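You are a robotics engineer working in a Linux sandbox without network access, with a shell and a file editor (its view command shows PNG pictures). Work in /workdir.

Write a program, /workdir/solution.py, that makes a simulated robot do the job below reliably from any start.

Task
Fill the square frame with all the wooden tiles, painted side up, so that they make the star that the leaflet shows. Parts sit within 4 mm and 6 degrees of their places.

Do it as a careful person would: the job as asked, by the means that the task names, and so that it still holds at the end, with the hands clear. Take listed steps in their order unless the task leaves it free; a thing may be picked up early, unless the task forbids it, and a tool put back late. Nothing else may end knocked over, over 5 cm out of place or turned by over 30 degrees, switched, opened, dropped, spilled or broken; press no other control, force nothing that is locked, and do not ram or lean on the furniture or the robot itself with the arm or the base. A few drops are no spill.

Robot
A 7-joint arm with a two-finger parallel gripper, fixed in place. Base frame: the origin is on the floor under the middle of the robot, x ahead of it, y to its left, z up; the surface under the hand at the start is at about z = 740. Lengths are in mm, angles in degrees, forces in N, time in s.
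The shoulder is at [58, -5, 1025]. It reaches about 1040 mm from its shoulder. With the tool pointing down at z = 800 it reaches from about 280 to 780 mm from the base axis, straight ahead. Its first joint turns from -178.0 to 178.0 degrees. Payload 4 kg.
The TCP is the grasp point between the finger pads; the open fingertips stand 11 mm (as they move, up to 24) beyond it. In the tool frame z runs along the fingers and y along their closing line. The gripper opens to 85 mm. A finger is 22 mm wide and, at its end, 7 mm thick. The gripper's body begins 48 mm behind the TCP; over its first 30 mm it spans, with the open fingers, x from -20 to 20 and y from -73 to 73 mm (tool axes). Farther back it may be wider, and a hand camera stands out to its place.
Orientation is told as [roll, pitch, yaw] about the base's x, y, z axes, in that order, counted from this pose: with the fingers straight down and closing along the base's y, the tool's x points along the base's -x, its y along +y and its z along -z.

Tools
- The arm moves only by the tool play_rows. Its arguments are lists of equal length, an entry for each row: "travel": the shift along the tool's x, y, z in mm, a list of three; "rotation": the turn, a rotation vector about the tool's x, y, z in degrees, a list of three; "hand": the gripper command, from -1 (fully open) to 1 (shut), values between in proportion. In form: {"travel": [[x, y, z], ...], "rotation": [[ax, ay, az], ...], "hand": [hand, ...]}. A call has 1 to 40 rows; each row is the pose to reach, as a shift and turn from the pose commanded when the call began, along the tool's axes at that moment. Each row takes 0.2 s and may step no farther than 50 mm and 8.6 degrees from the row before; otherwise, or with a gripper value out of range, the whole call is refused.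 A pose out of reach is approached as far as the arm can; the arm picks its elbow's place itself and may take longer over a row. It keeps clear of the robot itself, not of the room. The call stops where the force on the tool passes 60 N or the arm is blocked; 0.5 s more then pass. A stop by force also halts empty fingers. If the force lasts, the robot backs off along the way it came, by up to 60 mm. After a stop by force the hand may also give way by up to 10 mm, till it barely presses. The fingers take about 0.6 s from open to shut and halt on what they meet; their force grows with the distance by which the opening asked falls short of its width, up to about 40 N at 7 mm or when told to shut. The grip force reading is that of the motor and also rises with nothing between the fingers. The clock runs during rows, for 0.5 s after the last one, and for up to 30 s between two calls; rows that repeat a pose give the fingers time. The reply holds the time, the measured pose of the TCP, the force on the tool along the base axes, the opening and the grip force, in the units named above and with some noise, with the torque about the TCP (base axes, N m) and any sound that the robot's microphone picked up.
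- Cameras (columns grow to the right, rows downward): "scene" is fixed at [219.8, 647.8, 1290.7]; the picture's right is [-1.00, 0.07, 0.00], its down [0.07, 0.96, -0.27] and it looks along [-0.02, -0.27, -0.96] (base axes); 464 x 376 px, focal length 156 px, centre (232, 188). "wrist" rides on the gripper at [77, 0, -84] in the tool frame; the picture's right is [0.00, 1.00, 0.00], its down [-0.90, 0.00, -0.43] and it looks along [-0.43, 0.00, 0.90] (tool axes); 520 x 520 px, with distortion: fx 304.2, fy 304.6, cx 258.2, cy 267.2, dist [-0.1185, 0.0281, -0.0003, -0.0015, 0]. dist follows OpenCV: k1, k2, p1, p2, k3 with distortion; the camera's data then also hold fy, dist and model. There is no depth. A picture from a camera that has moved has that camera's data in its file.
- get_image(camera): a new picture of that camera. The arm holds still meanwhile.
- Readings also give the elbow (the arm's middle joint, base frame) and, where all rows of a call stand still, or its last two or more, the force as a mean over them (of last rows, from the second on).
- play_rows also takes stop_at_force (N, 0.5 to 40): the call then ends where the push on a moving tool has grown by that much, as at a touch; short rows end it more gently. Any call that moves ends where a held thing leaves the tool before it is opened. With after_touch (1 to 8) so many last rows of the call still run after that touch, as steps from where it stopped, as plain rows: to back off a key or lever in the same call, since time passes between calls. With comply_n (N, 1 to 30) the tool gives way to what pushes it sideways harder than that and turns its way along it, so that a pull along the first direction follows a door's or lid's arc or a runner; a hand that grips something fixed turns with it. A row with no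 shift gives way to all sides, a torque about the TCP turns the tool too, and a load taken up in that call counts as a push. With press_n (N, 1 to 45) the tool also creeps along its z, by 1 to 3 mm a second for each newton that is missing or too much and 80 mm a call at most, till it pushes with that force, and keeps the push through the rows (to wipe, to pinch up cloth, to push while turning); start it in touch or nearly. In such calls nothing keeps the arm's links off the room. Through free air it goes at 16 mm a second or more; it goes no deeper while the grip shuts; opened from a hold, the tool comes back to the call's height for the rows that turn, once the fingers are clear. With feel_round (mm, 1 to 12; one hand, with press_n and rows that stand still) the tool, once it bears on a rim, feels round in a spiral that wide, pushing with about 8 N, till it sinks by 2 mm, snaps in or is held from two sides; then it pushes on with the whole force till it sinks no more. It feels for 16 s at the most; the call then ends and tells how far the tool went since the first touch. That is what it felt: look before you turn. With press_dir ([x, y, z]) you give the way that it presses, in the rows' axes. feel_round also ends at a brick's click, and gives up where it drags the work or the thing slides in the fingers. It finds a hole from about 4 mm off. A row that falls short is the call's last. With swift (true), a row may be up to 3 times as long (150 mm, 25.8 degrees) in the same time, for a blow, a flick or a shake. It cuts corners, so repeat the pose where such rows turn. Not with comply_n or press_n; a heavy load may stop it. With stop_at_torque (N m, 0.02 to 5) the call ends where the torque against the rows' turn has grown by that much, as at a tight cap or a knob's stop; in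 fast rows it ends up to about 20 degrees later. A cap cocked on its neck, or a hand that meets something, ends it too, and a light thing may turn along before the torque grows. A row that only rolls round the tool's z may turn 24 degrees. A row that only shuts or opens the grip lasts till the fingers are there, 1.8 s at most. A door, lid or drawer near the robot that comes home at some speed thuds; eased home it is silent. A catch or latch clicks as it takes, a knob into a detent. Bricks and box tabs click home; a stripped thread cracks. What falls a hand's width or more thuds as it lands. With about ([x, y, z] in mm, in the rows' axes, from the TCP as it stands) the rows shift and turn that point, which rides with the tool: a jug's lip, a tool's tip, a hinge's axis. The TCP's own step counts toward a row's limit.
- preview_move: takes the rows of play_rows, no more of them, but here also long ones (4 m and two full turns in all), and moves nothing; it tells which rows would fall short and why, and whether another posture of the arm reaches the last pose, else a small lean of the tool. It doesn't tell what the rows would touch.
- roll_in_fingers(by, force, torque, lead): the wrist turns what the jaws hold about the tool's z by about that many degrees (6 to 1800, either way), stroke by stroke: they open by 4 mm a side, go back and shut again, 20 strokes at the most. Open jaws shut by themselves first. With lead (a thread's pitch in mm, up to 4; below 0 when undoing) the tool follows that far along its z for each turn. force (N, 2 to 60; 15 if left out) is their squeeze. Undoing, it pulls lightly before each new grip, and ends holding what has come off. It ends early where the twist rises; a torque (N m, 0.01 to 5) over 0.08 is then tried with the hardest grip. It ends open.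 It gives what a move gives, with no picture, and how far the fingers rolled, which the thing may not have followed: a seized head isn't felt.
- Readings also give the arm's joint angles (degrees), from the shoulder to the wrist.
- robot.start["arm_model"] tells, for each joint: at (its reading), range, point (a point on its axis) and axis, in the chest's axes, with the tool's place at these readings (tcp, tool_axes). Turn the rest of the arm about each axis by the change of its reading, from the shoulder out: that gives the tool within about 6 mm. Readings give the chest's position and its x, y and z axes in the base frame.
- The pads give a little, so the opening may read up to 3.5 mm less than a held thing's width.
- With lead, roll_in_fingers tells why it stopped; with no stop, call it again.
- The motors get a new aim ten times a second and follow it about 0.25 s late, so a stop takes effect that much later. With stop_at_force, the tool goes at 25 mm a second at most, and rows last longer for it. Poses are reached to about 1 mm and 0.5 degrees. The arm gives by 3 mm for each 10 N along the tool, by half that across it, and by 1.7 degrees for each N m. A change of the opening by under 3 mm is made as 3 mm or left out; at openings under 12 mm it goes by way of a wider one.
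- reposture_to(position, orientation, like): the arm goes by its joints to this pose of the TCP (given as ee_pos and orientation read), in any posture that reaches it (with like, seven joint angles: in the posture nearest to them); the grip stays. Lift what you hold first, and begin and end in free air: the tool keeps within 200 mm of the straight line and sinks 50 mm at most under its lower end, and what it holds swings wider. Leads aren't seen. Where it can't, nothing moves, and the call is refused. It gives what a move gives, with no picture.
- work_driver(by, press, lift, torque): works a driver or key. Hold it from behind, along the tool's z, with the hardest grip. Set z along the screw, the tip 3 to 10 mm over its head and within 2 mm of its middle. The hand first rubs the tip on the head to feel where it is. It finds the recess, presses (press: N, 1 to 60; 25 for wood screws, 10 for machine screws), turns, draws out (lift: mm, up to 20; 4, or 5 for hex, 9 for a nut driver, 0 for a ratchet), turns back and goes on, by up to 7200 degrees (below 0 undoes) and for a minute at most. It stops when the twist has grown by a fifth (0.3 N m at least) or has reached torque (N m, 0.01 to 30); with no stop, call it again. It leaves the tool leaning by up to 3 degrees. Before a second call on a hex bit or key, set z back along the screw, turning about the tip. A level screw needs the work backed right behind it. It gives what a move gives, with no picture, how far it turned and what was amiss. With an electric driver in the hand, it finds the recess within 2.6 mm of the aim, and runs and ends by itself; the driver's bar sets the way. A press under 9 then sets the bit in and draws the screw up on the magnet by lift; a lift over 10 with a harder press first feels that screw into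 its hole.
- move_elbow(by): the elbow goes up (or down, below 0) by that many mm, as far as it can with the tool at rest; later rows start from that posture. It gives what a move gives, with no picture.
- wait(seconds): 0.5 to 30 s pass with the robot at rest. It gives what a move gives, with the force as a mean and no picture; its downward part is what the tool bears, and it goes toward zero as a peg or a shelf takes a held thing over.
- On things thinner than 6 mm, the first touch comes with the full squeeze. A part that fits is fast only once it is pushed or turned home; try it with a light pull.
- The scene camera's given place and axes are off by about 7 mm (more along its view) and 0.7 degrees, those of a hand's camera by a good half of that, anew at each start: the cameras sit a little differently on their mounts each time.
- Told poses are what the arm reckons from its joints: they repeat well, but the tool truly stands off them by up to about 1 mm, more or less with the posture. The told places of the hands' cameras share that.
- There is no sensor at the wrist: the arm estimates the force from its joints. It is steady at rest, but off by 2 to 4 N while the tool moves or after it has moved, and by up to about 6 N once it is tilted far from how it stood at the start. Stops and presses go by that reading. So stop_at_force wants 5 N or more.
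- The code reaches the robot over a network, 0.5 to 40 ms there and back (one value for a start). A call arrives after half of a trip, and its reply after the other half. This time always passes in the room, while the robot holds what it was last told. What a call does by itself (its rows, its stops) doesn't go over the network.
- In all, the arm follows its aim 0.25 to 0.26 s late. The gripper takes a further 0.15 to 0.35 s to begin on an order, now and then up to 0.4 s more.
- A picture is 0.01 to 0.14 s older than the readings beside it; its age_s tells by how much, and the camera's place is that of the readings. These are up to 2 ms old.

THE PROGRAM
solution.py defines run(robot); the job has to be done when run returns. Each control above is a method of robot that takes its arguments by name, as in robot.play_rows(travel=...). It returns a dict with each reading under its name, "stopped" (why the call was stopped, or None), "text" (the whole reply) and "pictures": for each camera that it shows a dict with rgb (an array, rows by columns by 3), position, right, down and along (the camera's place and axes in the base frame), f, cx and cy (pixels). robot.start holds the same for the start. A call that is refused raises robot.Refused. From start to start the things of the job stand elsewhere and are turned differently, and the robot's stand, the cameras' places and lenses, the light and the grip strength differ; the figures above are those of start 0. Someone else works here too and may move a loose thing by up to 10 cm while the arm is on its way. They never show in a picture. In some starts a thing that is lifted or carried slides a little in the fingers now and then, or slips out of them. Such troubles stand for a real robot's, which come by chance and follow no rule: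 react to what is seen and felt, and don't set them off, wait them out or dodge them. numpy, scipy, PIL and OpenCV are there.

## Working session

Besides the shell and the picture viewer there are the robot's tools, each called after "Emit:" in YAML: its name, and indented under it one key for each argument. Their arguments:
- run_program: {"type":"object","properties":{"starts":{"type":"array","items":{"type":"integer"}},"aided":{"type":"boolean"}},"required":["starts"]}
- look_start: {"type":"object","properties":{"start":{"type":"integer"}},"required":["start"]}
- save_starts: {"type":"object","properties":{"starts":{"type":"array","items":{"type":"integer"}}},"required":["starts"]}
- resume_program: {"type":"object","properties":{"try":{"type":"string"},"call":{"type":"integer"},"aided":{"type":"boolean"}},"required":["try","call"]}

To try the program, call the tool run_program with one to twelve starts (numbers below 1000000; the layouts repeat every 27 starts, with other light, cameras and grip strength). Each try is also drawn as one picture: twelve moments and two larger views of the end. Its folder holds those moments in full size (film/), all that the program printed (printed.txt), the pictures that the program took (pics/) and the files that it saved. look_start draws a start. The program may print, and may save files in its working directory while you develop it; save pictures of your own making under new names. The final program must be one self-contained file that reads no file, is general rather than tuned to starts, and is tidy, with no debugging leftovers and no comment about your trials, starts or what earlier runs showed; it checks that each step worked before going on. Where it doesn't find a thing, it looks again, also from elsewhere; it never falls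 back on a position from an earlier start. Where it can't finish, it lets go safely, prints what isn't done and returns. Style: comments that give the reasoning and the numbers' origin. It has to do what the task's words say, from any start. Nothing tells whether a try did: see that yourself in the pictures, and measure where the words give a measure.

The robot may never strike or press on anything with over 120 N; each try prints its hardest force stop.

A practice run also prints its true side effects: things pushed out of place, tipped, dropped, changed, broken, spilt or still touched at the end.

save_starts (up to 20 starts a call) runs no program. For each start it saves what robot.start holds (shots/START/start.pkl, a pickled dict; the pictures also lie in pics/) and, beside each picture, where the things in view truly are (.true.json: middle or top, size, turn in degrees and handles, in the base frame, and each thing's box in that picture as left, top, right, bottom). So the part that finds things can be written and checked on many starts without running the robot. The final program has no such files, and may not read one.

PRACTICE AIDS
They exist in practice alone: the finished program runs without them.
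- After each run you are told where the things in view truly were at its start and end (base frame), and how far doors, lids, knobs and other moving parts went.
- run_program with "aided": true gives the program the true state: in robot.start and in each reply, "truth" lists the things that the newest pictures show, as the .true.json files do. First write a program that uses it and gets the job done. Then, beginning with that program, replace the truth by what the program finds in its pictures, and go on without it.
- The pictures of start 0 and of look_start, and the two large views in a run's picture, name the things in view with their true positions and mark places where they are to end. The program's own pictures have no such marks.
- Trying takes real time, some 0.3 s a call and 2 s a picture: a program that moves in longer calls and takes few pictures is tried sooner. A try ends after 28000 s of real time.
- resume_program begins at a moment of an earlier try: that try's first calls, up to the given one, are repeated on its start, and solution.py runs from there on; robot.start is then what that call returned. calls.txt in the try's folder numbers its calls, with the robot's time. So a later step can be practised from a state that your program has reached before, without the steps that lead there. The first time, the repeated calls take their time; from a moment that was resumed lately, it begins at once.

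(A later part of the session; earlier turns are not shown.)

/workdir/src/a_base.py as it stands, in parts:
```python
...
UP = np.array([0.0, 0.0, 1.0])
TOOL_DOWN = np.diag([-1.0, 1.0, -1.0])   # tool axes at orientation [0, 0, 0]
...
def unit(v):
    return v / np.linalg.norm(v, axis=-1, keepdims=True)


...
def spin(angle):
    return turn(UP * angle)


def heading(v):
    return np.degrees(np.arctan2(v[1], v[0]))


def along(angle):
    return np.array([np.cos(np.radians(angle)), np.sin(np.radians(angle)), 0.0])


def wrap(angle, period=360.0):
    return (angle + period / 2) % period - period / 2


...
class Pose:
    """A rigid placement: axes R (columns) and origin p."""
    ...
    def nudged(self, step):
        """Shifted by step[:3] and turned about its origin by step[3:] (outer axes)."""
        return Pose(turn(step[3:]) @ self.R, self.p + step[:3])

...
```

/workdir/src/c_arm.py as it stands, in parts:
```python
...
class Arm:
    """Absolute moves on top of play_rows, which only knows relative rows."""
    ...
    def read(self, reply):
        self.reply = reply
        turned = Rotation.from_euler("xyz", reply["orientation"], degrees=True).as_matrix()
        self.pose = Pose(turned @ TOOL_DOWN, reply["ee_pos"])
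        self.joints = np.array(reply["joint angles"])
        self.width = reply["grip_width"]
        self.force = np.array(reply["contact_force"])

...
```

View /workdir/my/a.png

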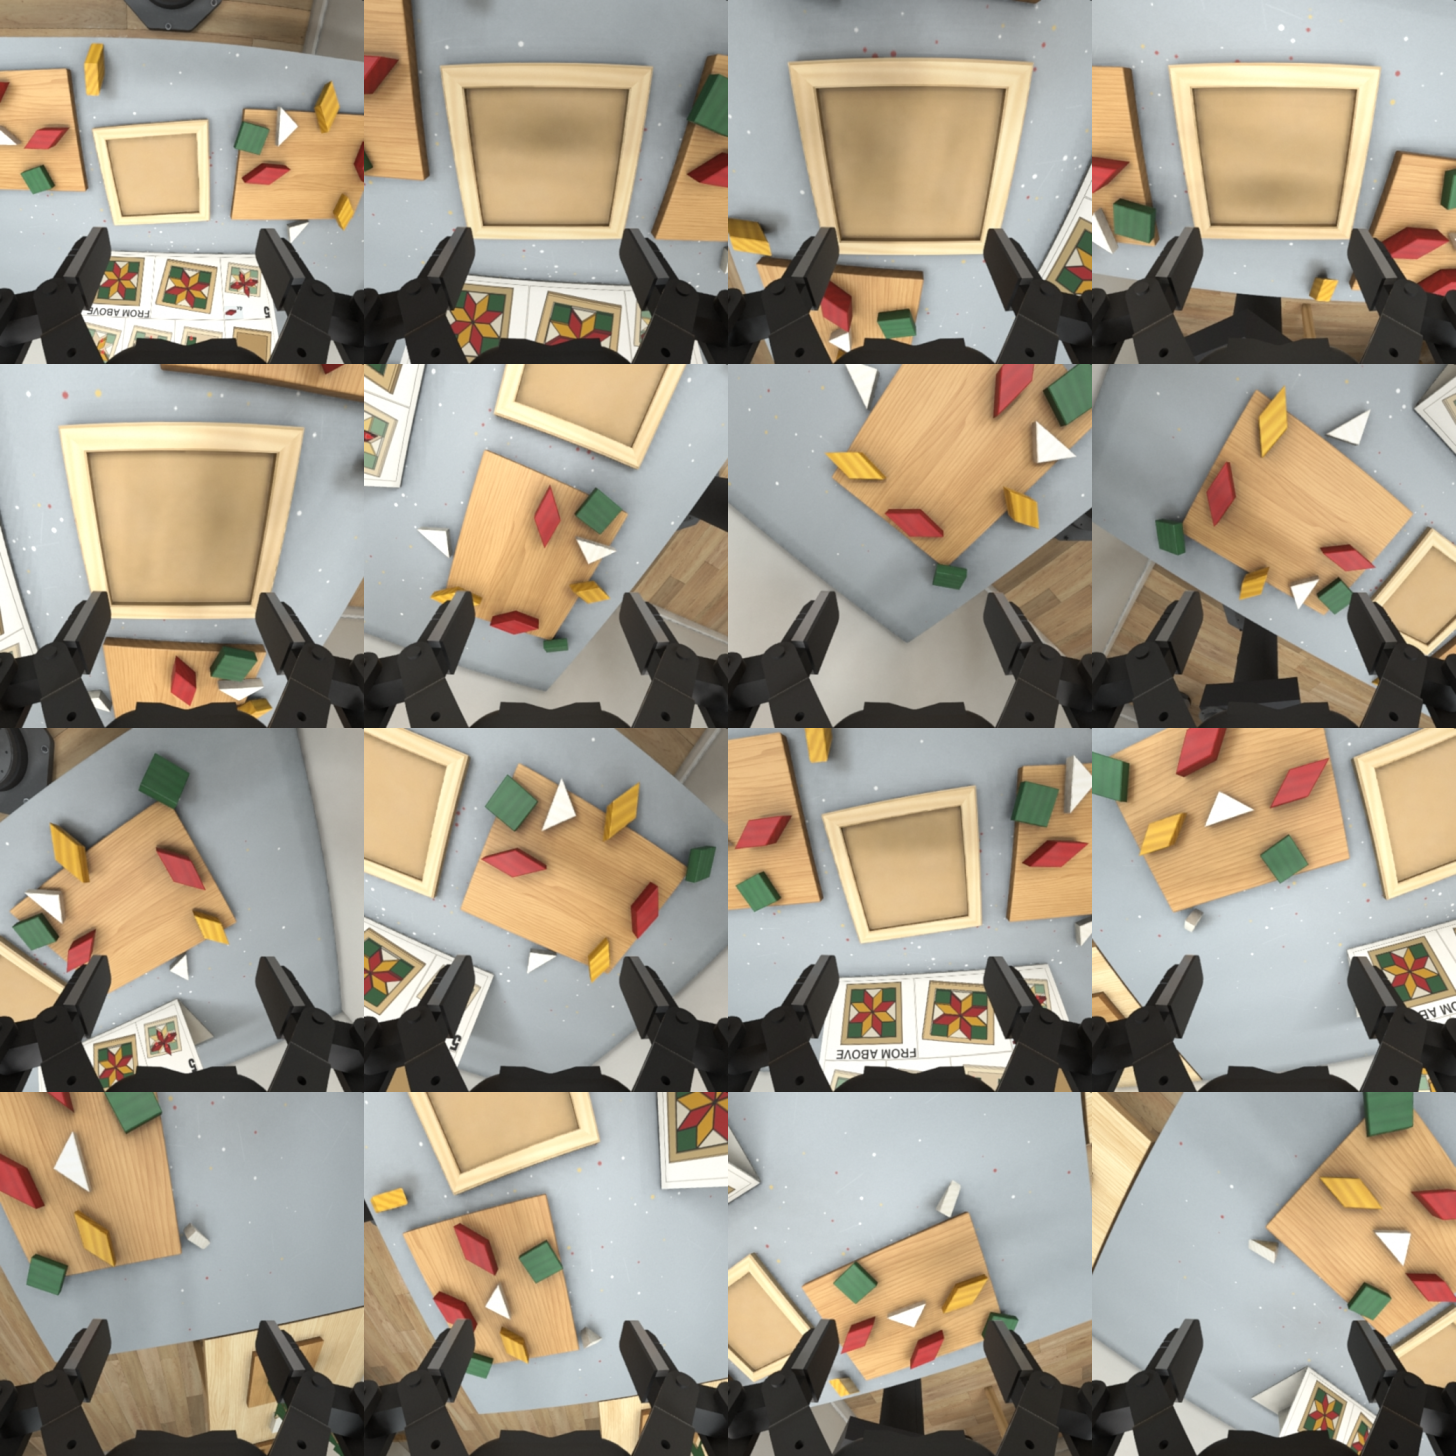

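View /workdir/my/b.png

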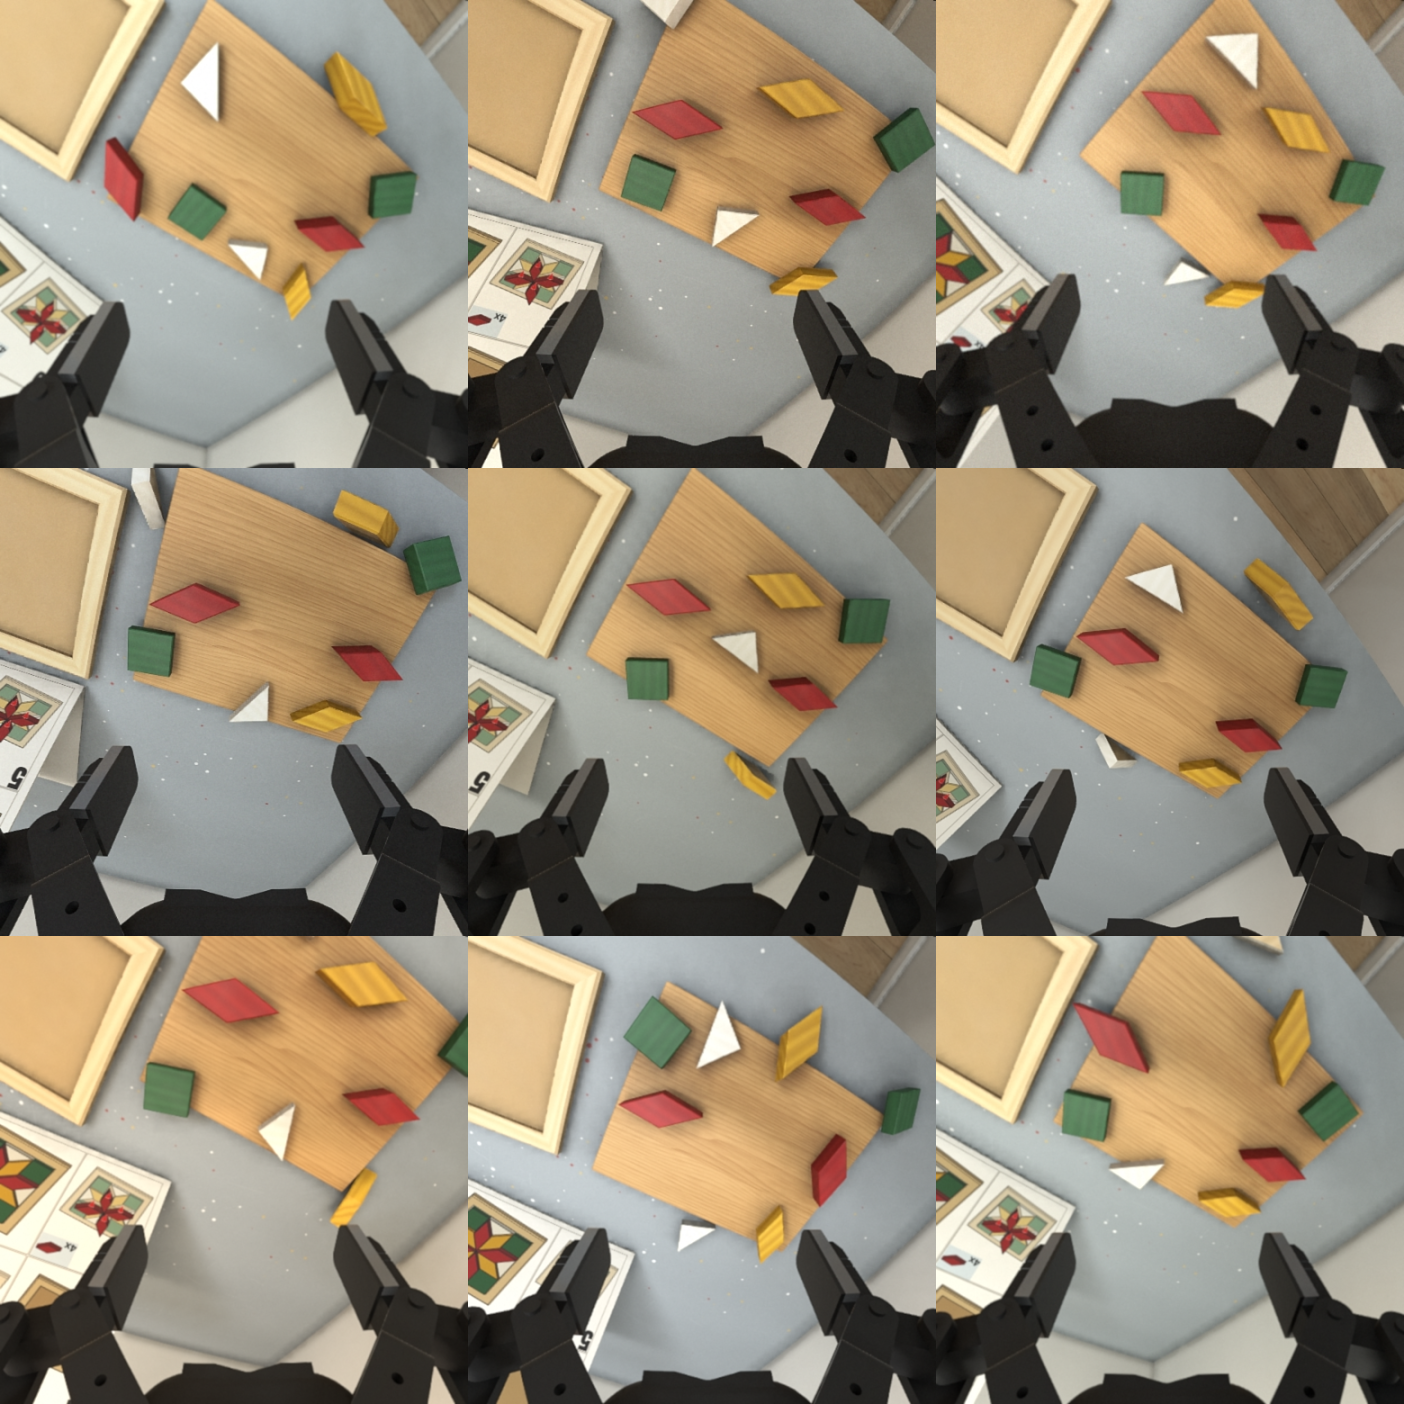

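```bash
cd /workdir; cat > src/b_shapes.py <<'E'


# ------------------------------------------------------------------ shapes

class Prism:
    """A convex outline (counter-clockwise) drawn out along z, about its middle."""

    def __init__(self, outline, height):
        self.outline = np.array(outline, float)
        self.height = height
        n = len(self.outline)
        self.corners = np.vstack([np.c_[self.outline, np.full(n, z)] for z in (height / 2, -height / 2)])
        sides = np.roll(self.outline, -1, 0) - self.outline
        # Faces: top, bottom, then the sides; each runs counter-clockwise seen from outside.
        self.normals = np.vstack([UP, -UP, unit(np.c_[sides[:, 1], -sides[:, 0], np.zeros(n)])])
        self.faces = [list(range(n)), list(range(2 * n - 1, n - 1, -1))]
        self.faces += [[i, n + i, n + (i + 1) % n, (i + 1) % n] for i in range(n)]
        self.offsets = np.array([self.corners[f[0]] @ m for f, m in zip(self.faces, self.normals)])
        owner = {(a, b): k for k, f in enumerate(self.faces) for a, b in zip(f, f[1:] + f[:1])}
        self.edges = [(a, b, k, owner[b, a]) for (a, b), k in owner.items()]
        self.radius = np.linalg.norm(self.corners, axis=1).max()

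    def distance(self, points):
        """Distance of local points outside the nearest face plane (below 0 inside)."""
        return (points @ self.normals.T - self.offsets).max(axis=-1)

    def blocks(self, eye, points, grow=0.0):
        """Which sight lines from eye to the local points pass through the prism."""
        slope = (points - eye) @ self.normals.T
        cut = (self.offsets + grow - self.normals @ eye) / np.where(np.abs(slope) < 1e-9, 1e-9, slope)
        enter = np.where(slope < 0, cut, 0.0).max(axis=1)
        leave = np.where(slope >= 0, cut, 1.0).min(axis=1)
        return enter < np.minimum(leave, 1.0)

    def surface(self, spacing):
        """Points spread over all faces."""
        points = []
        for face in self.faces:
            c = self.corners[face + face[-1:]][:4]
            a, b = (np.linspace(0, 1, int(np.linalg.norm(c[k] - c[0]) / spacing) + 2) for k in (1, 3))
            a, b = (g.reshape(-1, 1) for g in np.meshgrid(a, b))
            points.append((c[0] * (1 - a) + c[1] * a) * (1 - b) + (c[3] * (1 - a) + c[2] * a) * b)
        return np.unique(np.vstack(points).round(3), axis=0)


def box(x, y, z):
    return Prism(np.array([(1, -1), (1, 1), (-1, 1), (-1, -1)]) * [x / 2, y / 2], z)


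class Body:
    """A prism somewhere in the room."""

    def __init__(self, shape, pose):
        self.shape, self.pose = shape, pose

    @property
    def corners(self):
        return self.pose(self.shape.corners)

    def distance(self, points):
        return self.shape.distance(self.pose.local(points))

    def blocks(self, eye, points, grow=0.0):
        return self.shape.blocks(self.pose.local(eye), self.pose.local(points), grow)


def block(x, y, z):
    """A box from its spans along the three axes."""
    low, high = np.sort([x, y, z], axis=1).T
    return Body(box(*(high - low)), Pose(p=(low + high) / 2))
E
cat > src/d_view.py <<'E'


# ---------------------------------------------------------------- pictures

class View:
    """A wrist picture with the camera's place. mount["fix"] corrects the told
    place; it is shared, so that older views gain from a later calibration."""

    def __init__(self, picture, tool, width, mount):
        self.rgb = picture["rgb"]
        self.size = np.array(self.rgb.shape[1::-1])
        self.focal = np.array([picture["f"], picture.get("fy", picture["f"])])
        self.centre = np.array([picture["cx"], picture["cy"]])
        self.dist = np.array(picture.get("dist", np.zeros(5)), float)
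        axes = np.array([picture["right"], picture["down"], picture["along"]]).T
        self.told = Pose(Rotation.from_matrix(axes).as_matrix(), picture["position"])
        self.tool, self.width, self.mount = tool, width, mount
        # Wood grain and shadows are mostly lightness, so lightness counts half.
        self.lab = cv2.cvtColor(self.rgb.astype(np.float32) / 255, cv2.COLOR_RGB2Lab) * np.float32([0.5, 1, 1])

    @property
    def camera(self):
        return self.told @ self.mount["fix"]

    def project(self, points):
        """Pixels of points; those behind or far beside the camera land off the picture."""
        local = self.camera.local(points)
        xy = local[..., :2] / np.maximum(local[..., 2:], 1e-3)
        x, y = xy[..., 0], xy[..., 1]
        k1, k2, p1, p2, k3 = self.dist
        r2 = np.minimum(x * x + y * y, 2.5)
        near = r2 < 2.5
        gain = 1 + r2 * (k1 + r2 * (k2 + r2 * k3))
        skew = np.stack([2 * p1 * x * y + p2 * (r2 + 2 * x * x), p1 * (r2 + 2 * y * y) + 2 * p2 * x * y], -1)
        return np.clip((xy * gain[..., None] + skew * near[..., None]) * self.focal + self.centre, -5e3, 5e3)

    def rays(self, pixels):
        matrix = np.array([[self.focal[0], 0, self.centre[0]], [0, self.focal[1], self.centre[1]], [0, 0, 1]])
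        xy = cv2.undistortPointsIter(np.array(pixels, float).reshape(-1, 1, 2), matrix, self.dist, None, None,
                                     (cv2.TERM_CRITERIA_COUNT, 12, 0))[:, 0]
        return unit(np.c_[xy, np.ones(len(xy))]) @ self.camera.R.T

    def on_level(self, pixels, z):
        rays, eye = self.rays(pixels), self.camera.p
        return eye + rays * ((z - eye[2]) / np.minimum(rays[:, 2:], -0.05))

    def inside(self, pixels, border=2.0):
        return ((pixels >= border) & (pixels <= self.size - 1 - border)).all(axis=-1)

    @staticmethod
    def sample(image, pixels, how=cv2.INTER_LINEAR):
        grid = np.float32(pixels).reshape(len(pixels), -1, 2)
        values = cv2.remap(image, grid, None, how, borderMode=cv2.BORDER_REPLICATE)
        return values.reshape(pixels.shape[:-1] + image.shape[2:])

    def hidden(self, points, bodies=(), grow=0.0):
        """Which points the fingers, the hand or the bodies hide."""
        eye = self.camera.p
        out = ~self.inside(self.project(points))
        for body in bodies:
            out |= body.blocks(eye, points, grow)
        eye, points = self.tool.local(eye), self.tool.local(points)
        for part in hand_parts(self.width):
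            out |= part.blocks(eye, points, 1.0)
        return out


class Edges:
    """Sample points on edges, each with the way along the edge and into its face."""

    def __init__(self, segments, spacing):
        """segments: (start, end, direction into the face, tag)."""
        rows = [np.zeros((0, 10))]
        for start, end, inward, tag in segments:
            count = max(int(np.linalg.norm(end - start) / spacing), 2)
            points = start + (end - start) * np.linspace(0, 1, count + 2)[1:-1, None]
            rows.append(np.c_[points, np.tile(np.r_[unit(end - start), inward, tag], (count, 1))])
        self.rows = np.vstack(rows)

    points = property(lambda self: self.rows[:, :3])

    def keep(self, which):
        self.rows = self.rows[which]
        return self

    def measure(self, view, reach):
        """Search reach pixels to both sides of each sample for the step away from
        its face's colour. Gives the step's offset (pixels, outward), a weight from
        its contrast, and how the sample's own offset changes as it moves in the room."""
        points = self.points
        if not len(points):
            return np.zeros(0), np.zeros(0), np.zeros((0, 3))
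        pixels = view.project(points)
        slopes = np.stack([view.project(points + 0.1 * e) - pixels for e in np.eye(3)], -1) / 0.1
        way = unit(np.einsum("nij,nj->ni", slopes, self.rows[:, 3:6]))
        out = way[:, ::-1] * [1, -1]
        out *= -np.sign(np.einsum("ni,nij,nj->n", out, slopes, self.rows[:, 6:9]))[:, None]
        steps = np.arange(-reach - 2.0, reach + 2.01, 0.5)
        line = pixels[:, None] + steps[:, None] * out[:, None]
        profile = np.mean([view.sample(view.lab, line + k * way[:, None]) for k in (-2, -1, 0, 1, 2)], axis=0)
        change = profile[:, 2:] - profile[:, :-2]
        rise = np.linalg.norm(change, axis=2)
        if reach <= 4:
            # Near the answer the face's own colour is known: a step back toward it is another edge.
            away = profile[:, 2:] - profile[:, :3].mean(axis=1, keepdims=True)
            rise = np.where(np.einsum("nsc,nsc->ns", change, away) > 0, rise, 0.0)
        steps = steps[1:-1]
        peak = (rise[:, 1:-1] >= rise[:, :-2]) & (rise[:, 1:-1] > rise[:, 2:])
        merit = np.sqrt(rise[:, 1:-1]) * peak * np.exp(-(steps[1:-1] / (reach + 1.0)) ** 2)
        best, n = merit.argmax(axis=1) + 1, np.arange(len(points))
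        before, top, after = (rise[n, best + k] for k in (-1, 0, 1))
        offset = steps[best] + 0.25 * (before - after) / np.minimum(before - 2 * top + after, -1e-6)
        weight = np.clip((top - 1.0) / 4.0, 0.0, 1.0) * (merit.max(axis=1) > 0)
        weight *= view.inside(line[:, 0]) & view.inside(line[:, -1])
        return np.where(weight > 0, offset, 0.0), weight, np.einsum("ni,nij->nj", out, slopes)


def twist_rows(points, slopes, centre):
    """How the offsets change as a body shifts (mm) and turns about centre (degrees)."""
    return np.c_[slopes, np.radians(np.cross(points - centre, slopes))]


def robust_solve(rows, offsets, weights, scale, give, pull=0.0):
    """Least squares that lets go of outliers beyond about scale pixels. give is how
    far each unknown may be expected to stray from pull; edges are good to 0.7 pixels."""
    step = np.zeros(rows.shape[1])
    stiff = 1.0 / np.asarray(give, float) ** 2
    for widen in (3.0, 2.0, 1.0, 1.0):
        w = weights / (1 + ((offsets - rows @ step) / (scale * widen)) ** 2) ** 2 / 0.7 ** 2
        step = np.linalg.solve(rows.T @ (rows * w[:, None]) + np.diag(stiff), rows.T @ (w * offsets) + stiff * pull)
    return step
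E
cat > src/b2_hand.py <<'E'


def finger_tip(width):
    """How far the fingertips stand beyond the TCP: 11 mm open, 24 mm shut. They
    swing on 57 mm links, whose pivots lie 5 mm outside the shut pads' pivots."""
    return 24.0 - 57.2 + np.sqrt(57.2 ** 2 - (width / 2 - 5.5) ** 2)


def hand_parts(width):
    """Boxes round the fingers and the hand, in the tool's axes; the pads come first."""
    half, tip = width / 2, finger_tip(width)
    parts = [block((-11, 11), (s * half, s * (half + 7.5)), (tip - 38, tip)) for s in (1, -1)]
    for s in (1, -1):
        parts.append(block((-14, 14), (s * (half + 3), s * (half + 20)), (tip - 60, tip - 20)))
        parts.append(block((-20, 20), (s * half / 2, s * (half + 32)), (tip - 75, tip - 42)))
    parts.append(block((-20, 20), (-73, 73), (-80, -48)))
    parts.append(block((-38, 38), (-42, 42), (-150, -65)))
    return parts
E
cat > my/cal.py <<'E'
import pickle,sys,time
exec(''.join(open(f'/workdir/src/{f}.py').read() for f in ('a_base','b_shapes','b2_hand','c_arm','d_view')))
sys.path.insert(0,'my'); from show import grid
def frame_edges(pose,O,H,sp=4):
    seg=[]
    for k in range(4):
        u,v=along(90*k),along(90*k+90)
        seg.append((pose(u*O-v*O),pose(u*O+v*O),pose.R@-u,k))
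        seg.append((pose(u*H-v*H),pose(u*H+v*H),pose.R@u,4+k))
    return Edges(seg,sp)
def calibrate(views,pose,mount,free_dims=True,dz=0.01,own=0.25):
    O,H=102.,80.
    nv=len(views); told=[v.told for v in views]; acc=np.zeros(12+6*nv)
    for reach in (14,14,8,4,3,2,2,2):
        A,b,w=[],[],[]
        for i,v in enumerate(views):
            e=frame_edges(pose,O,H); e.keep(~v.hidden(e.points))
            off,wt,sl=e.measure(v,reach); cam=v.camera
            r=np.zeros((len(off),12+6*nv)); t=-twist_rows(e.points,sl,cam.p)
            r[:,:3]=t[:,:3]@v.told.R; r[:,3:6]=t[:,3:]@v.told.R
            r[:,6:10]=twist_rows(e.points,sl,pose.p)[:,[0,1,2,5]]
            d=(sl*e.rows[:,6:9]).sum(1); r[:,10]=-d*(e.rows[:,9]<4); r[:,11]=d*(e.rows[:,9]>=4)
            r[:,12+6*i:18+6*i]=t
            A.append(r);b.append(off);w.append(wt)
        A,b,w=np.vstack(A),np.hstack(b),np.hstack(w)
        give=np.r_[[4]*3,[1]*3,20,20,dz,10,[2 if free_dims and reach<5 else 1e-3]*2,np.tile([own*.3]*3+[own*.03]*3,nv)]
        s=robust_solve(A,b,w,max(reach/4,.5),give,-acc); acc+=s
        mount['fix']=mount['fix'].nudged(s[:6]); pose=pose.nudged(np.r_[s[6:9],0,0,s[9]]); O+=s[10];H+=s[11]
        for i,v in enumerate(views): v.told=v.told.nudged(s[12+6*i:18+6*i])
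    res=(b-A@s)[w>.3]
    return pose,O,H,acc,np.median(abs(res))*1.48
if __name__=='__main__':
  np.set_printoptions(precision=2,suppress=True,linewidth=200)
  for s in (27,31,32,37,42,48,49,50,53):
    L=pickle.load(open(f'runs/006_start{s}/log.pkl','rb')); mount={'fix':Pose()}
    fr=[t for t in L[0]['truth'] if 'frame' in t['name']][0]
    V=[View(l['pic'],Pose(*l['pose']),l['width'],mount) for l in L]
    t=time.time()
    pose,O,H,acc,r=calibrate(V[:5],Pose(spin(fr['yaw']),fr['centre'][:2]+[755.5]),mount)
    print(s,pose.p-fr['centre'],round(pose.yaw-fr['yaw'],2),'O %.2f H %.2f'%(O,H),acc[:6],'res %.2f'%r,'own',abs(acc[12:].reshape(-1,6)).max(0),round(time.time()-t,1))
  L=pickle.load(open('runs/005_start16/log.pkl','rb')); mount={'fix':Pose()}
  V=[View(l[1],Pose(Rotation.from_euler('xyz',l[2]['orientation'],degrees=True).as_matrix()@TOOL_DOWN,l[2]['ee_pos']),85,mount) for l in L]
  pose,O,H,acc,r=calibrate(V,Pose(spin(-45),[387,430,755.5]),mount,dz=3); print(pose.p,O,H,acc[:6],r); print(acc[12:].reshape(-1,6))
E
python3 my/cal.py
```

```text
27 [ 0.13 -0.86  7.5 ] 0.32 O 102.06 H 80.80 [ 1.22 -3.33  3.4  -0.2   0.49  0.06] res 0.25 own [0.07 0.1  0.06 0.   0.   0.  ] 0.3
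31 [0.16 0.56 7.5 ] 0.06 O 102.40 H 81.11 [ 1.87  0.88 -1.19 -0.07 -0.21 -0.26] res 0.34 own [0.16 0.13 0.14 0.01 0.01 0.  ] 0.2
32 [ 0.23 -0.33  7.5 ] 0.65 O 102.52 H 81.16 [-1.92  7.97 -7.34 -0.31  0.13 -0.23] res 0.24 own [0.07 0.03 0.06 0.   0.   0.  ] 0.4
37 [-0.2   0.53  7.5 ] -0.13 O 102.23 H 81.08 [-0.19  5.37  1.54 -0.42 -0.22  0.38] res 0.22 own [0.02 0.   0.04 0.   0.   0.  ] 0.2
42 [0.03 0.75 7.5 ] -0.09 O 101.93 H 80.80 [  0.82  -1.72 -10.99  -0.11   0.51   0.22] res 0.26 own [0.1  0.05 0.05 0.   0.   0.  ] 0.2
48 [0.72 0.88 7.5 ] -0.2 O 101.93 H 80.85 [-1.12 -3.54 -1.56  0.31  0.25  0.55] res 0.28 own [0.05 0.05 0.06 0.   0.   0.  ] 0.8
49 [ 0.73 -0.17  7.5 ] -0.12 O 102.27 H 80.99 [-4.22  1.15 -3.52  0.36  0.02 -0.05] res 0.25 own [0.03 0.04 0.03 0.   0.   0.  ] 0.3
50 [-0.27  0.84  7.5 ] 0.47 O 102.29 H 81.06 [-3.11 -1.11 -3.27 -0.04  0.48 -0.97] res 0.21 own [0.05 0.03 0.05 0.   0.   0.  ] 0.2
53 [-0.22 -0.69  7.5 ] -0.17 O 102.36 H 81.05 [ 0.19 -3.54 -5.1  -0.22  0.15  0.02] res 0.28 own [0.09 0.1  0.05 0.   0.   0.  ] 0.2
[387.79 430.17 754.37] 101.30686693797139 80.23060181410911 [ 0.74  1.35 -1.15 -0.45  0.73  0.2 ] 0.3147592448340855
[[-0.02  0.03 -0.04  0.    0.    0.  ]
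 [ 0.05  0.01  0.01  0.   -0.   -0.  ]
 [-0.02 -0.01  0.03 -0.    0.    0.  ]
 [-0.1  -0.07  0.04 -0.    0.   -0.  ]
 [-0.   -0.07 -0.03 -0.    0.   -0.  ]
 [ 0.04 -0.04 -0.06 -0.   -0.    0.  ]
 [ 0.09 -0.01 -0.03  0.   -0.    0.  ]
 [ 0.08 -0.05 -0.07 -0.   -0.   -0.  ]
 [ 0.12  0.09  0.02  0.   -0.   -0.  ]
 [-0.08  0.06  0.04  0.    0.    0.  ]
 [-0.1   0.11  0.02  0.    0.    0.  ]
 [-0.05 -0.04  0.03 -0.    0.    0.  ]
 [-0.   -0.01  0.03  0.   -0.   -0.  ]]
```

```bash
cd /workdir
cat > my/col.py <<'E'
exec(open('/workdir/my/cal.py').read().split("if __name__")[0])
np.set_printoptions(precision=2,suppress=True,linewidth=200)
cv=np.full((900,1300,3),255,np.uint8)
cols=dict(table=(100,130,200),floor=(120,80,20),rim=(230,200,120),board=(255,120,0),sq=(0,160,0),red=(220,0,0),yel=(200,200,0),tri=(0,0,0),bare=(255,0,255))
for s in (27,31,32,37,42,48,49,50,53):
    L=pickle.load(open(f'runs/006_start{s}/log.pkl','rb')); mount={'fix':Pose()}
    fr=[t for t in L[0]['truth'] if 'frame' in t['name']][0]
    V=[View(l['pic'],Pose(*l['pose']),l['width'],mount) for l in L]
    pose,O,H,acc,r=calibrate(V[:5],Pose(spin(fr['yaw']),fr['centre'][:2]+[755.5]),mount)
    S={k:[] for k in cols}
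    T={tuple(t['centre']):t for l in L for t in l['truth']}.values()
    for v in V:
        im=cv2.blur(v.rgb.astype('f4'),(3,3))
        def add(k,P):
            P=np.array(P,float).reshape(-1,3); P=P[~v.hidden(P,(),0)]
            if len(P): S[k]+=list(v.sample(im,v.project(P)))
        add('floor',pose([[x,y,-8] for x in(-50,0,50) for y in(-50,0,50)]))
        add('rim',pose([along(90*k)*91+along(90*k+90)*d for k in range(4) for d in(-40,40)]))
        f=pose.R@along(wrap(45-pose.yaw,90)+45-pose.yaw-wrap(45-pose.yaw,90)-wrap(45-pose.yaw,90)*1) ; a=pose.yaw+90*round((heading(pose.p)-pose.yaw)/90)
        add('table',[pose.p-along(a)*125+along(a+90)*d-UP*15 for d in (-40,0,40)])
        add('board',[pose.p+along(a+90)*d+along(a)*e for d in (-290,-200,200,290) for e in (-25,25)])
        for t in T:
            if 'tile'!=t['name'][-4:] or t['tilt'] not in (0,180): continue
            k={'s':'sq','t':'tri' if t['tilt']==0 else 'bare','d':'red' if t['size'][2]>25 else 'yel'}[t['name'][0]]
            add(k,t['centre'][:2]+[t['foot_top_z'][1]])
    def ch(c): c=np.log(np.array(c)+4); return np.c_[c[:,0]-c[:,1],c[:,2]-c[:,1],c[:,1]]
    ref=np.median(ch(S['table']),0)
    print(s,' '.join(f'{k}{np.median(S[k],0).astype(int)}' for k in S if S[k]))
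    print('   ',' '.join(f'{k}{np.median(ch(S[k]),0)-ref}' for k in S if S[k]))
    for k in S:
        if S[k]:
            for u,w,_ in ch(S[k])-ref: cv2.circle(cv,(int(450+u*700),int(100-w*600)),1,cols[k][::-1],-1)
cv2.imwrite('my/a.png',cv)
E
python3 my/col.py
```

```text
27 table[177 188 189] floor[212 182 132] rim[249 229 180] board[220 179 120] sq[ 76 113  79] red[193  79  78] yel[228 183  82] tri[254 254 254]
    table[0. 0. 0.] floor[ 0.2  -0.31 -0.03] rim[ 0.13 -0.25  0.19] board[ 0.26 -0.37 -0.05] sq[-0.34 -0.34 -0.49] red[ 0.93 -0.04 -0.83] yel[ 0.27 -0.77 -0.02] tri[ 0.05 -0.01  0.3 ]
31 table[154 157 152] floor[194 159 111] rim[226 198 149] board[194 151  99] sq[ 77 112  78] red[180  73  69] yel[223 169  67] tri[253 244 220]
    table[0. 0. 0.] floor[ 0.2  -0.33  0.02] rim[ 0.15 -0.25  0.23] board[ 0.26 -0.37 -0.04] sq[-0.32 -0.31 -0.32] red[ 0.9  -0.03 -0.73] yel[ 0.28 -0.83  0.07] tri[ 0.05 -0.07  0.43]
32 table[194 198 195] floor[227 191 138] rim[253 239 186] board[226 178 116] sq[ 95 134  97] red[203  80  77] yel[233 180  76] tri[254 254 253]
    table[0. 0. 0.] floor[ 0.19 -0.31 -0.04] rim[ 0.08 -0.23  0.18] board[ 0.25 -0.37 -0.1 ] sq[-0.33 -0.31 -0.38] red[ 0.9  -0.03 -0.88] yel[ 0.27 -0.82 -0.09] tri[0.02 0.01 0.24]
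37 table[172 181 185] floor[202 171 126] rim[236 216 172] board[190 153 105] sq[ 84 123  90] red[187  78  77] yel[216 169  75] tri[242 244 242]
    table[0. 0. 0.] floor[ 0.2  -0.32 -0.05] rim[ 0.14 -0.25  0.17] board[ 0.26 -0.36 -0.16] sq[-0.32 -0.31 -0.38] red[ 0.9  -0.03 -0.81] yel[ 0.28 -0.86 -0.07] tri[ 0.04 -0.04  0.29]
42 table[161 168 164] floor[201 169 117] rim[233 208 158] board[193 152  97] sq[ 80 118  80] red[173  73  68] yel[214 167  69] tri[243 240 225]
    table[0. 0. 0.] floor[ 0.2  -0.32  0.  ] rim[ 0.14 -0.25  0.21] board[ 0.27 -0.38 -0.1 ] sq[-0.33 -0.32 -0.35] red[ 0.93 -0.04 -0.8 ] yel[ 0.28 -0.8  -0.01] tri[ 0.04 -0.04  0.35]
48 table[152 158 157] floor[179 151 110] rim[212 191 148] board[177 140  95] sq[ 75 106  78] red[165  64  62] yel[190 148  58] tri[224 223 211]
    table[0. 0. 0.] floor[ 0.2  -0.32 -0.04] rim[ 0.15 -0.25  0.19] board[ 0.27 -0.37 -0.12] sq[-0.32 -0.32 -0.38] red[ 0.92 -0.03 -0.86] yel[ 0.28 -0.84 -0.06] tri[ 0.04 -0.05  0.34]
49 table[186 185 177] floor[210 170 115] rim[253 218 162] board[182 155 112] sq[ 90 125  86] red[196  77  71] yel[237 180  73] tri[254 252 227]
    table[0. 0. 0.] floor[ 0.2  -0.33 -0.08] rim[ 0.13 -0.25  0.16] board[ 0.12 -0.14 -0.18] sq[-0.31 -0.32 -0.38] red[ 0.91 -0.03 -0.84] yel[ 0.27 -0.81 -0.03] tri[ 0.   -0.04  0.3 ]
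50 table[179 187 190] floor[223 190 141] rim[254 236 189] board[200 174 118] sq[ 92 132  99] red[200  82  81] yel[236 187  80] tri[254 254 251]
    table[0. 0. 0.] floor[ 0.2  -0.3   0.01] rim[ 0.11 -0.23  0.23] board[ 0.26 -0.35 -0.07] sq[-0.31 -0.3  -0.34] red[ 0.93 -0.02 -0.79] yel[ 0.27 -0.8   0.  ] tri[ 0.04 -0.03  0.3 ]
53 table[182 191 190] floor[222 190 136] rim[254 237 182] board[217 172 113] sq[ 87 126  89] red[188  78  76] yel[231 181  76] tri[254 254 251] bare[253 226 179]
    table[0. 0. 0.] floor[ 0.2  -0.32 -0.  ] rim[ 0.11 -0.25  0.21] board[ 0.26 -0.38 -0.1 ] sq[-0.33 -0.31 -0.4 ] red[ 0.9  -0.03 -0.87] yel[ 0.28 -0.83 -0.05] tri[ 0.05 -0.01  0.28] bare[ 0.15 -0.24  0.17]
```

View /workdir/my/a.png

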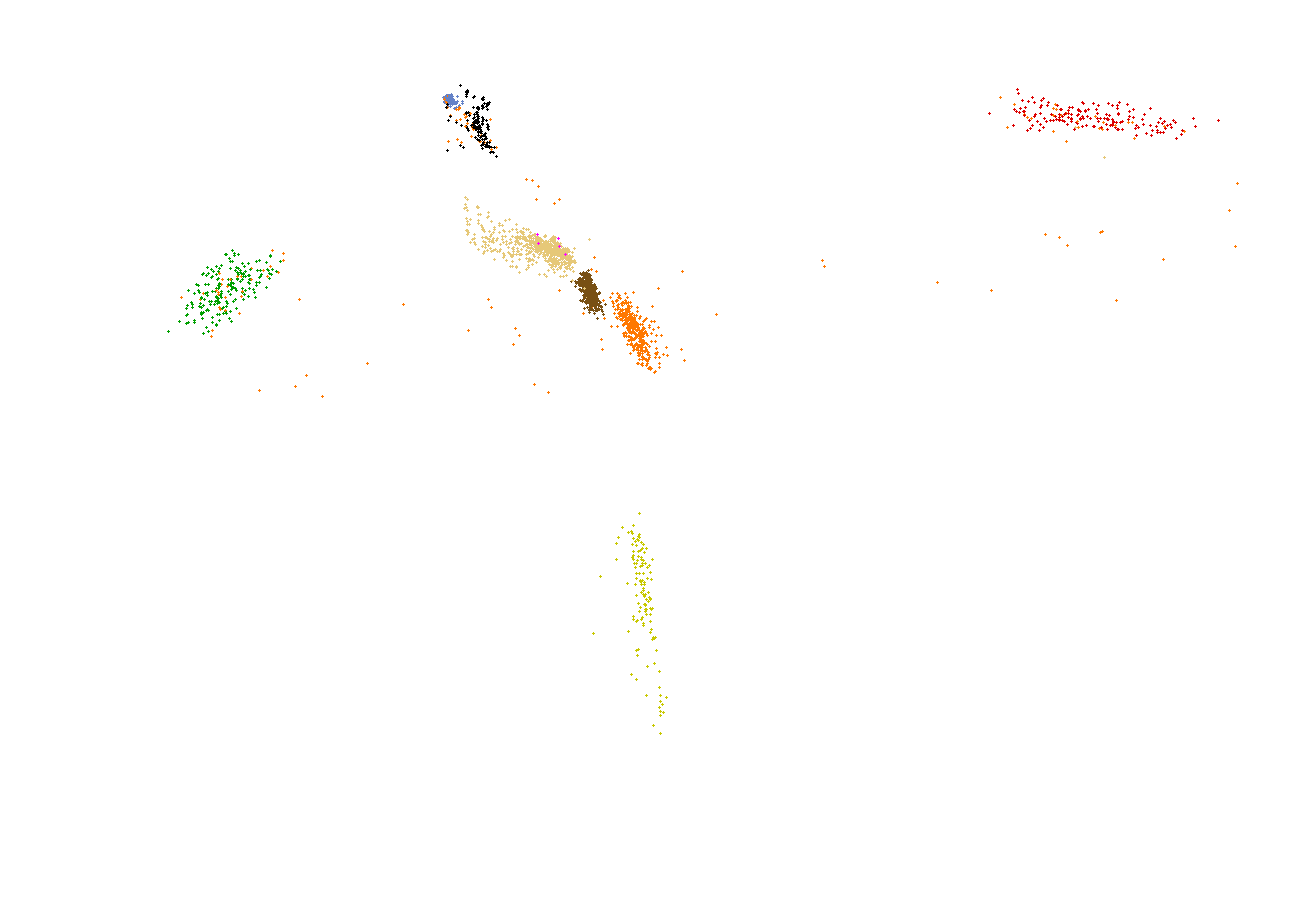

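```bash
cd /workdir; cat > my/data.py <<'E'
exec(open('/workdir/my/cal.py').read().split("if __name__")[0])
np.set_printoptions(precision=2,suppress=True,linewidth=200)
STARTS=(27,31,32,37,42,48,49,50,53)
def load(s):
    L=pickle.load(open(f'runs/006_start{s}/log.pkl','rb')); mount={'fix':Pose()}
    fr=[t for t in L[0]['truth'] if 'frame' in t['name']][0]
    V=[View(l['pic'],Pose(*l['pose']),l['width'],mount) for l in L]
    pose,O,H,acc,r=calibrate(V[:5],Pose(spin(fr['yaw']),fr['centre'][:2]+[755.5]),mount)
    T=list({tuple(t['centre']):t for l in L for t in l['truth']}.values())
    return V,pose,T
E
cat > my/w.py <<'E'
exec(open('/workdir/my/data.py').read())
ims=[]
for s in (31,37,42,48,50,53):
    V,pose,T=load(s)
    a=pose.yaw+90*round((heading(pose.p)-pose.yaw)/90)
    P=np.array([pose.p-along(a)*125+along(a+90)*d-UP*15 for d in (-40,0,40)])
    ref=np.median(np.vstack([np.log(v.sample(cv2.blur(v.rgb.astype('f4'),(5,5)),v.project(P))+4) for v in V[:5]]),0)
    t=[t for t in T if t['name'][0]=='t' and t['tilt']>80][0]; c=np.array([t['centre']])
    vs=[v for v in V if not v.hidden(c)[0] and v.inside(v.project(c),30)[0]]
    vs=sorted(vs,key=lambda v:np.linalg.norm(v.camera.p-c))[:4]
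    for v in vs:
        x,y=v.project(c)[0]
        l=np.log(cv2.GaussianBlur(v.rgb.astype('f4'),(0,0),.8)+4)-ref
        m=cv2.applyColorMap(np.clip(64+(l[...,0]-l[...,2])*640,0,255).astype('u1'),cv2.COLORMAP_JET)[...,::-1].copy()
        ims+=[cv2.getRectSubPix(i,(110,110),(float(x),float(y))) for i in (v.rgb,m)]
    while len(ims)%8: ims.append(ims[0]*0)
grid(ims,8,1.6)
E
python3 my/w.py
```

```text
(no output)
```

View /workdir/my/a.png

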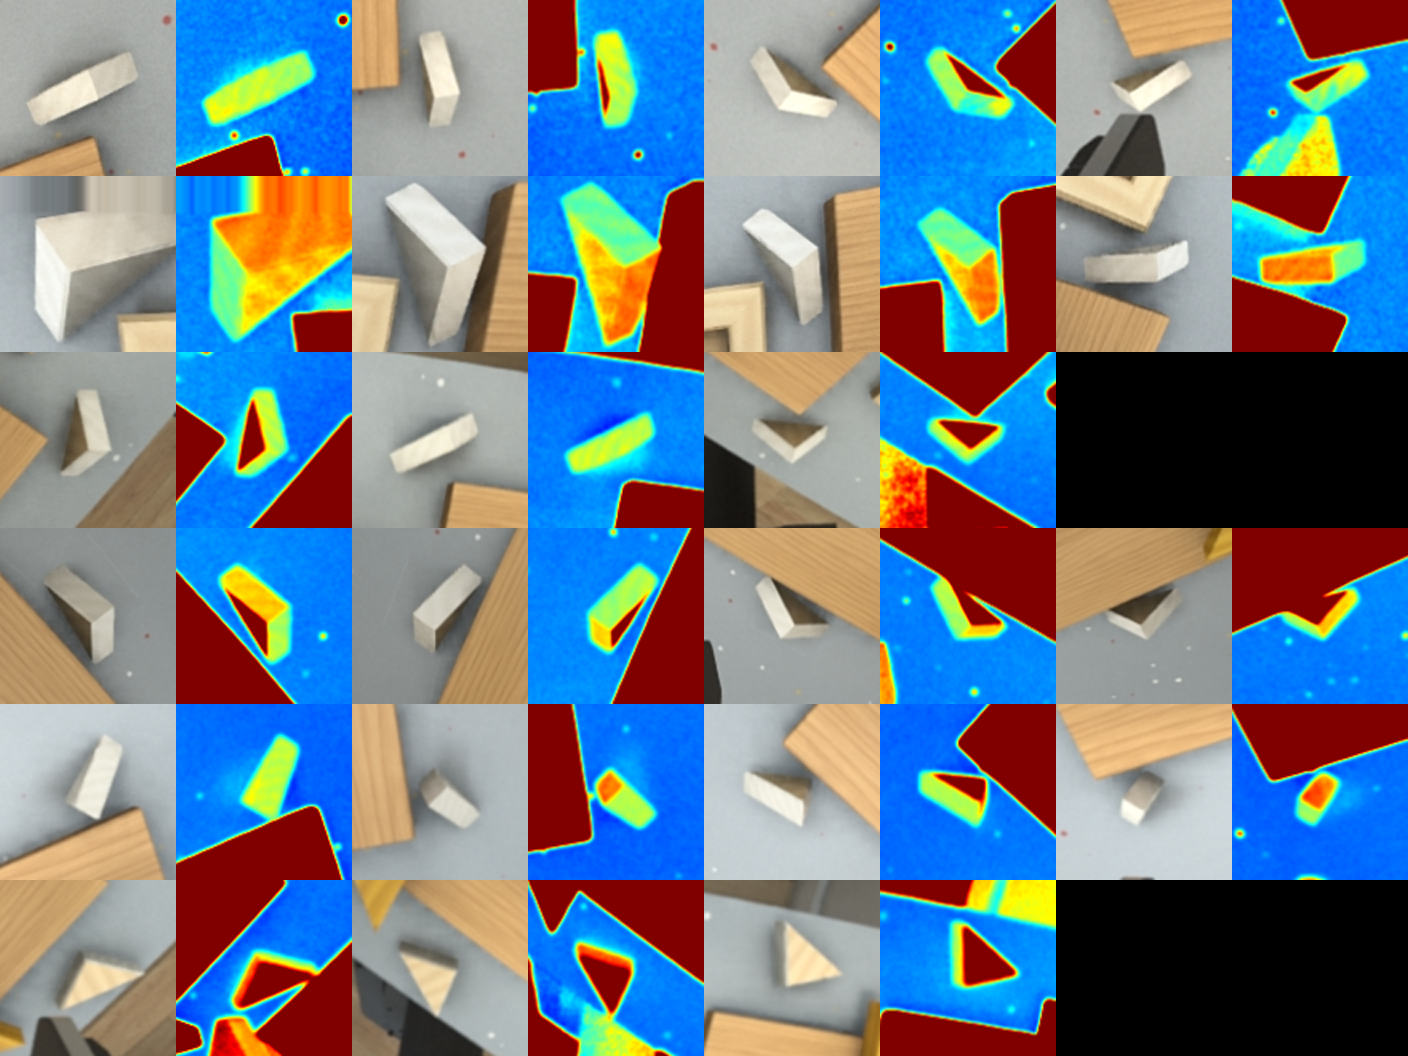

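```bash
cd /workdir; cat > my/m.py <<'E'
exec(open('/workdir/my/data.py').read())
ims=[]
for s in STARTS:
    V,pose,T=load(s)
    a=pose.yaw+90*round((heading(pose.p)-pose.yaw)/90)
    P=np.array([pose.p-along(a)*125+along(a+90)*d-UP*15 for d in (-40,0,40)])
    ref=np.median(np.vstack([np.log(v.sample(cv2.blur(v.rgb.astype('f4'),(5,5)),v.project(P))+4) for v in V[:5]]),0)
    X,Y=np.meshgrid(np.arange(750,-750,-4.),np.arange(550,-330,-4.))
    G=pose.p+X[...,None]*along(a+90)+Y[...,None]*along(a); G[...,2]=748
    acc=np.zeros(X.shape+(4,))
    for v in V:
        l=np.log(cv2.GaussianBlur(v.rgb.astype('f4'),(0,0),1.2)+4)-ref; w=l[...,0]-l[...,2]
        ok=~v.hidden(G.reshape(-1,3)).reshape(X.shape)
        ws=v.sample(w,v.project(G))
        acc+=np.stack([ws>.3,(ws>.045)&(ws<.3),abs(ws)<.045,ok],-1)*ok[...,None]
    ims.append((255*acc[...,:3]/np.maximum(acc[...,3:],1)).astype('u1'))
grid(ims,3,1.3)
E
python3 my/m.py
```

```text
(no output)
```

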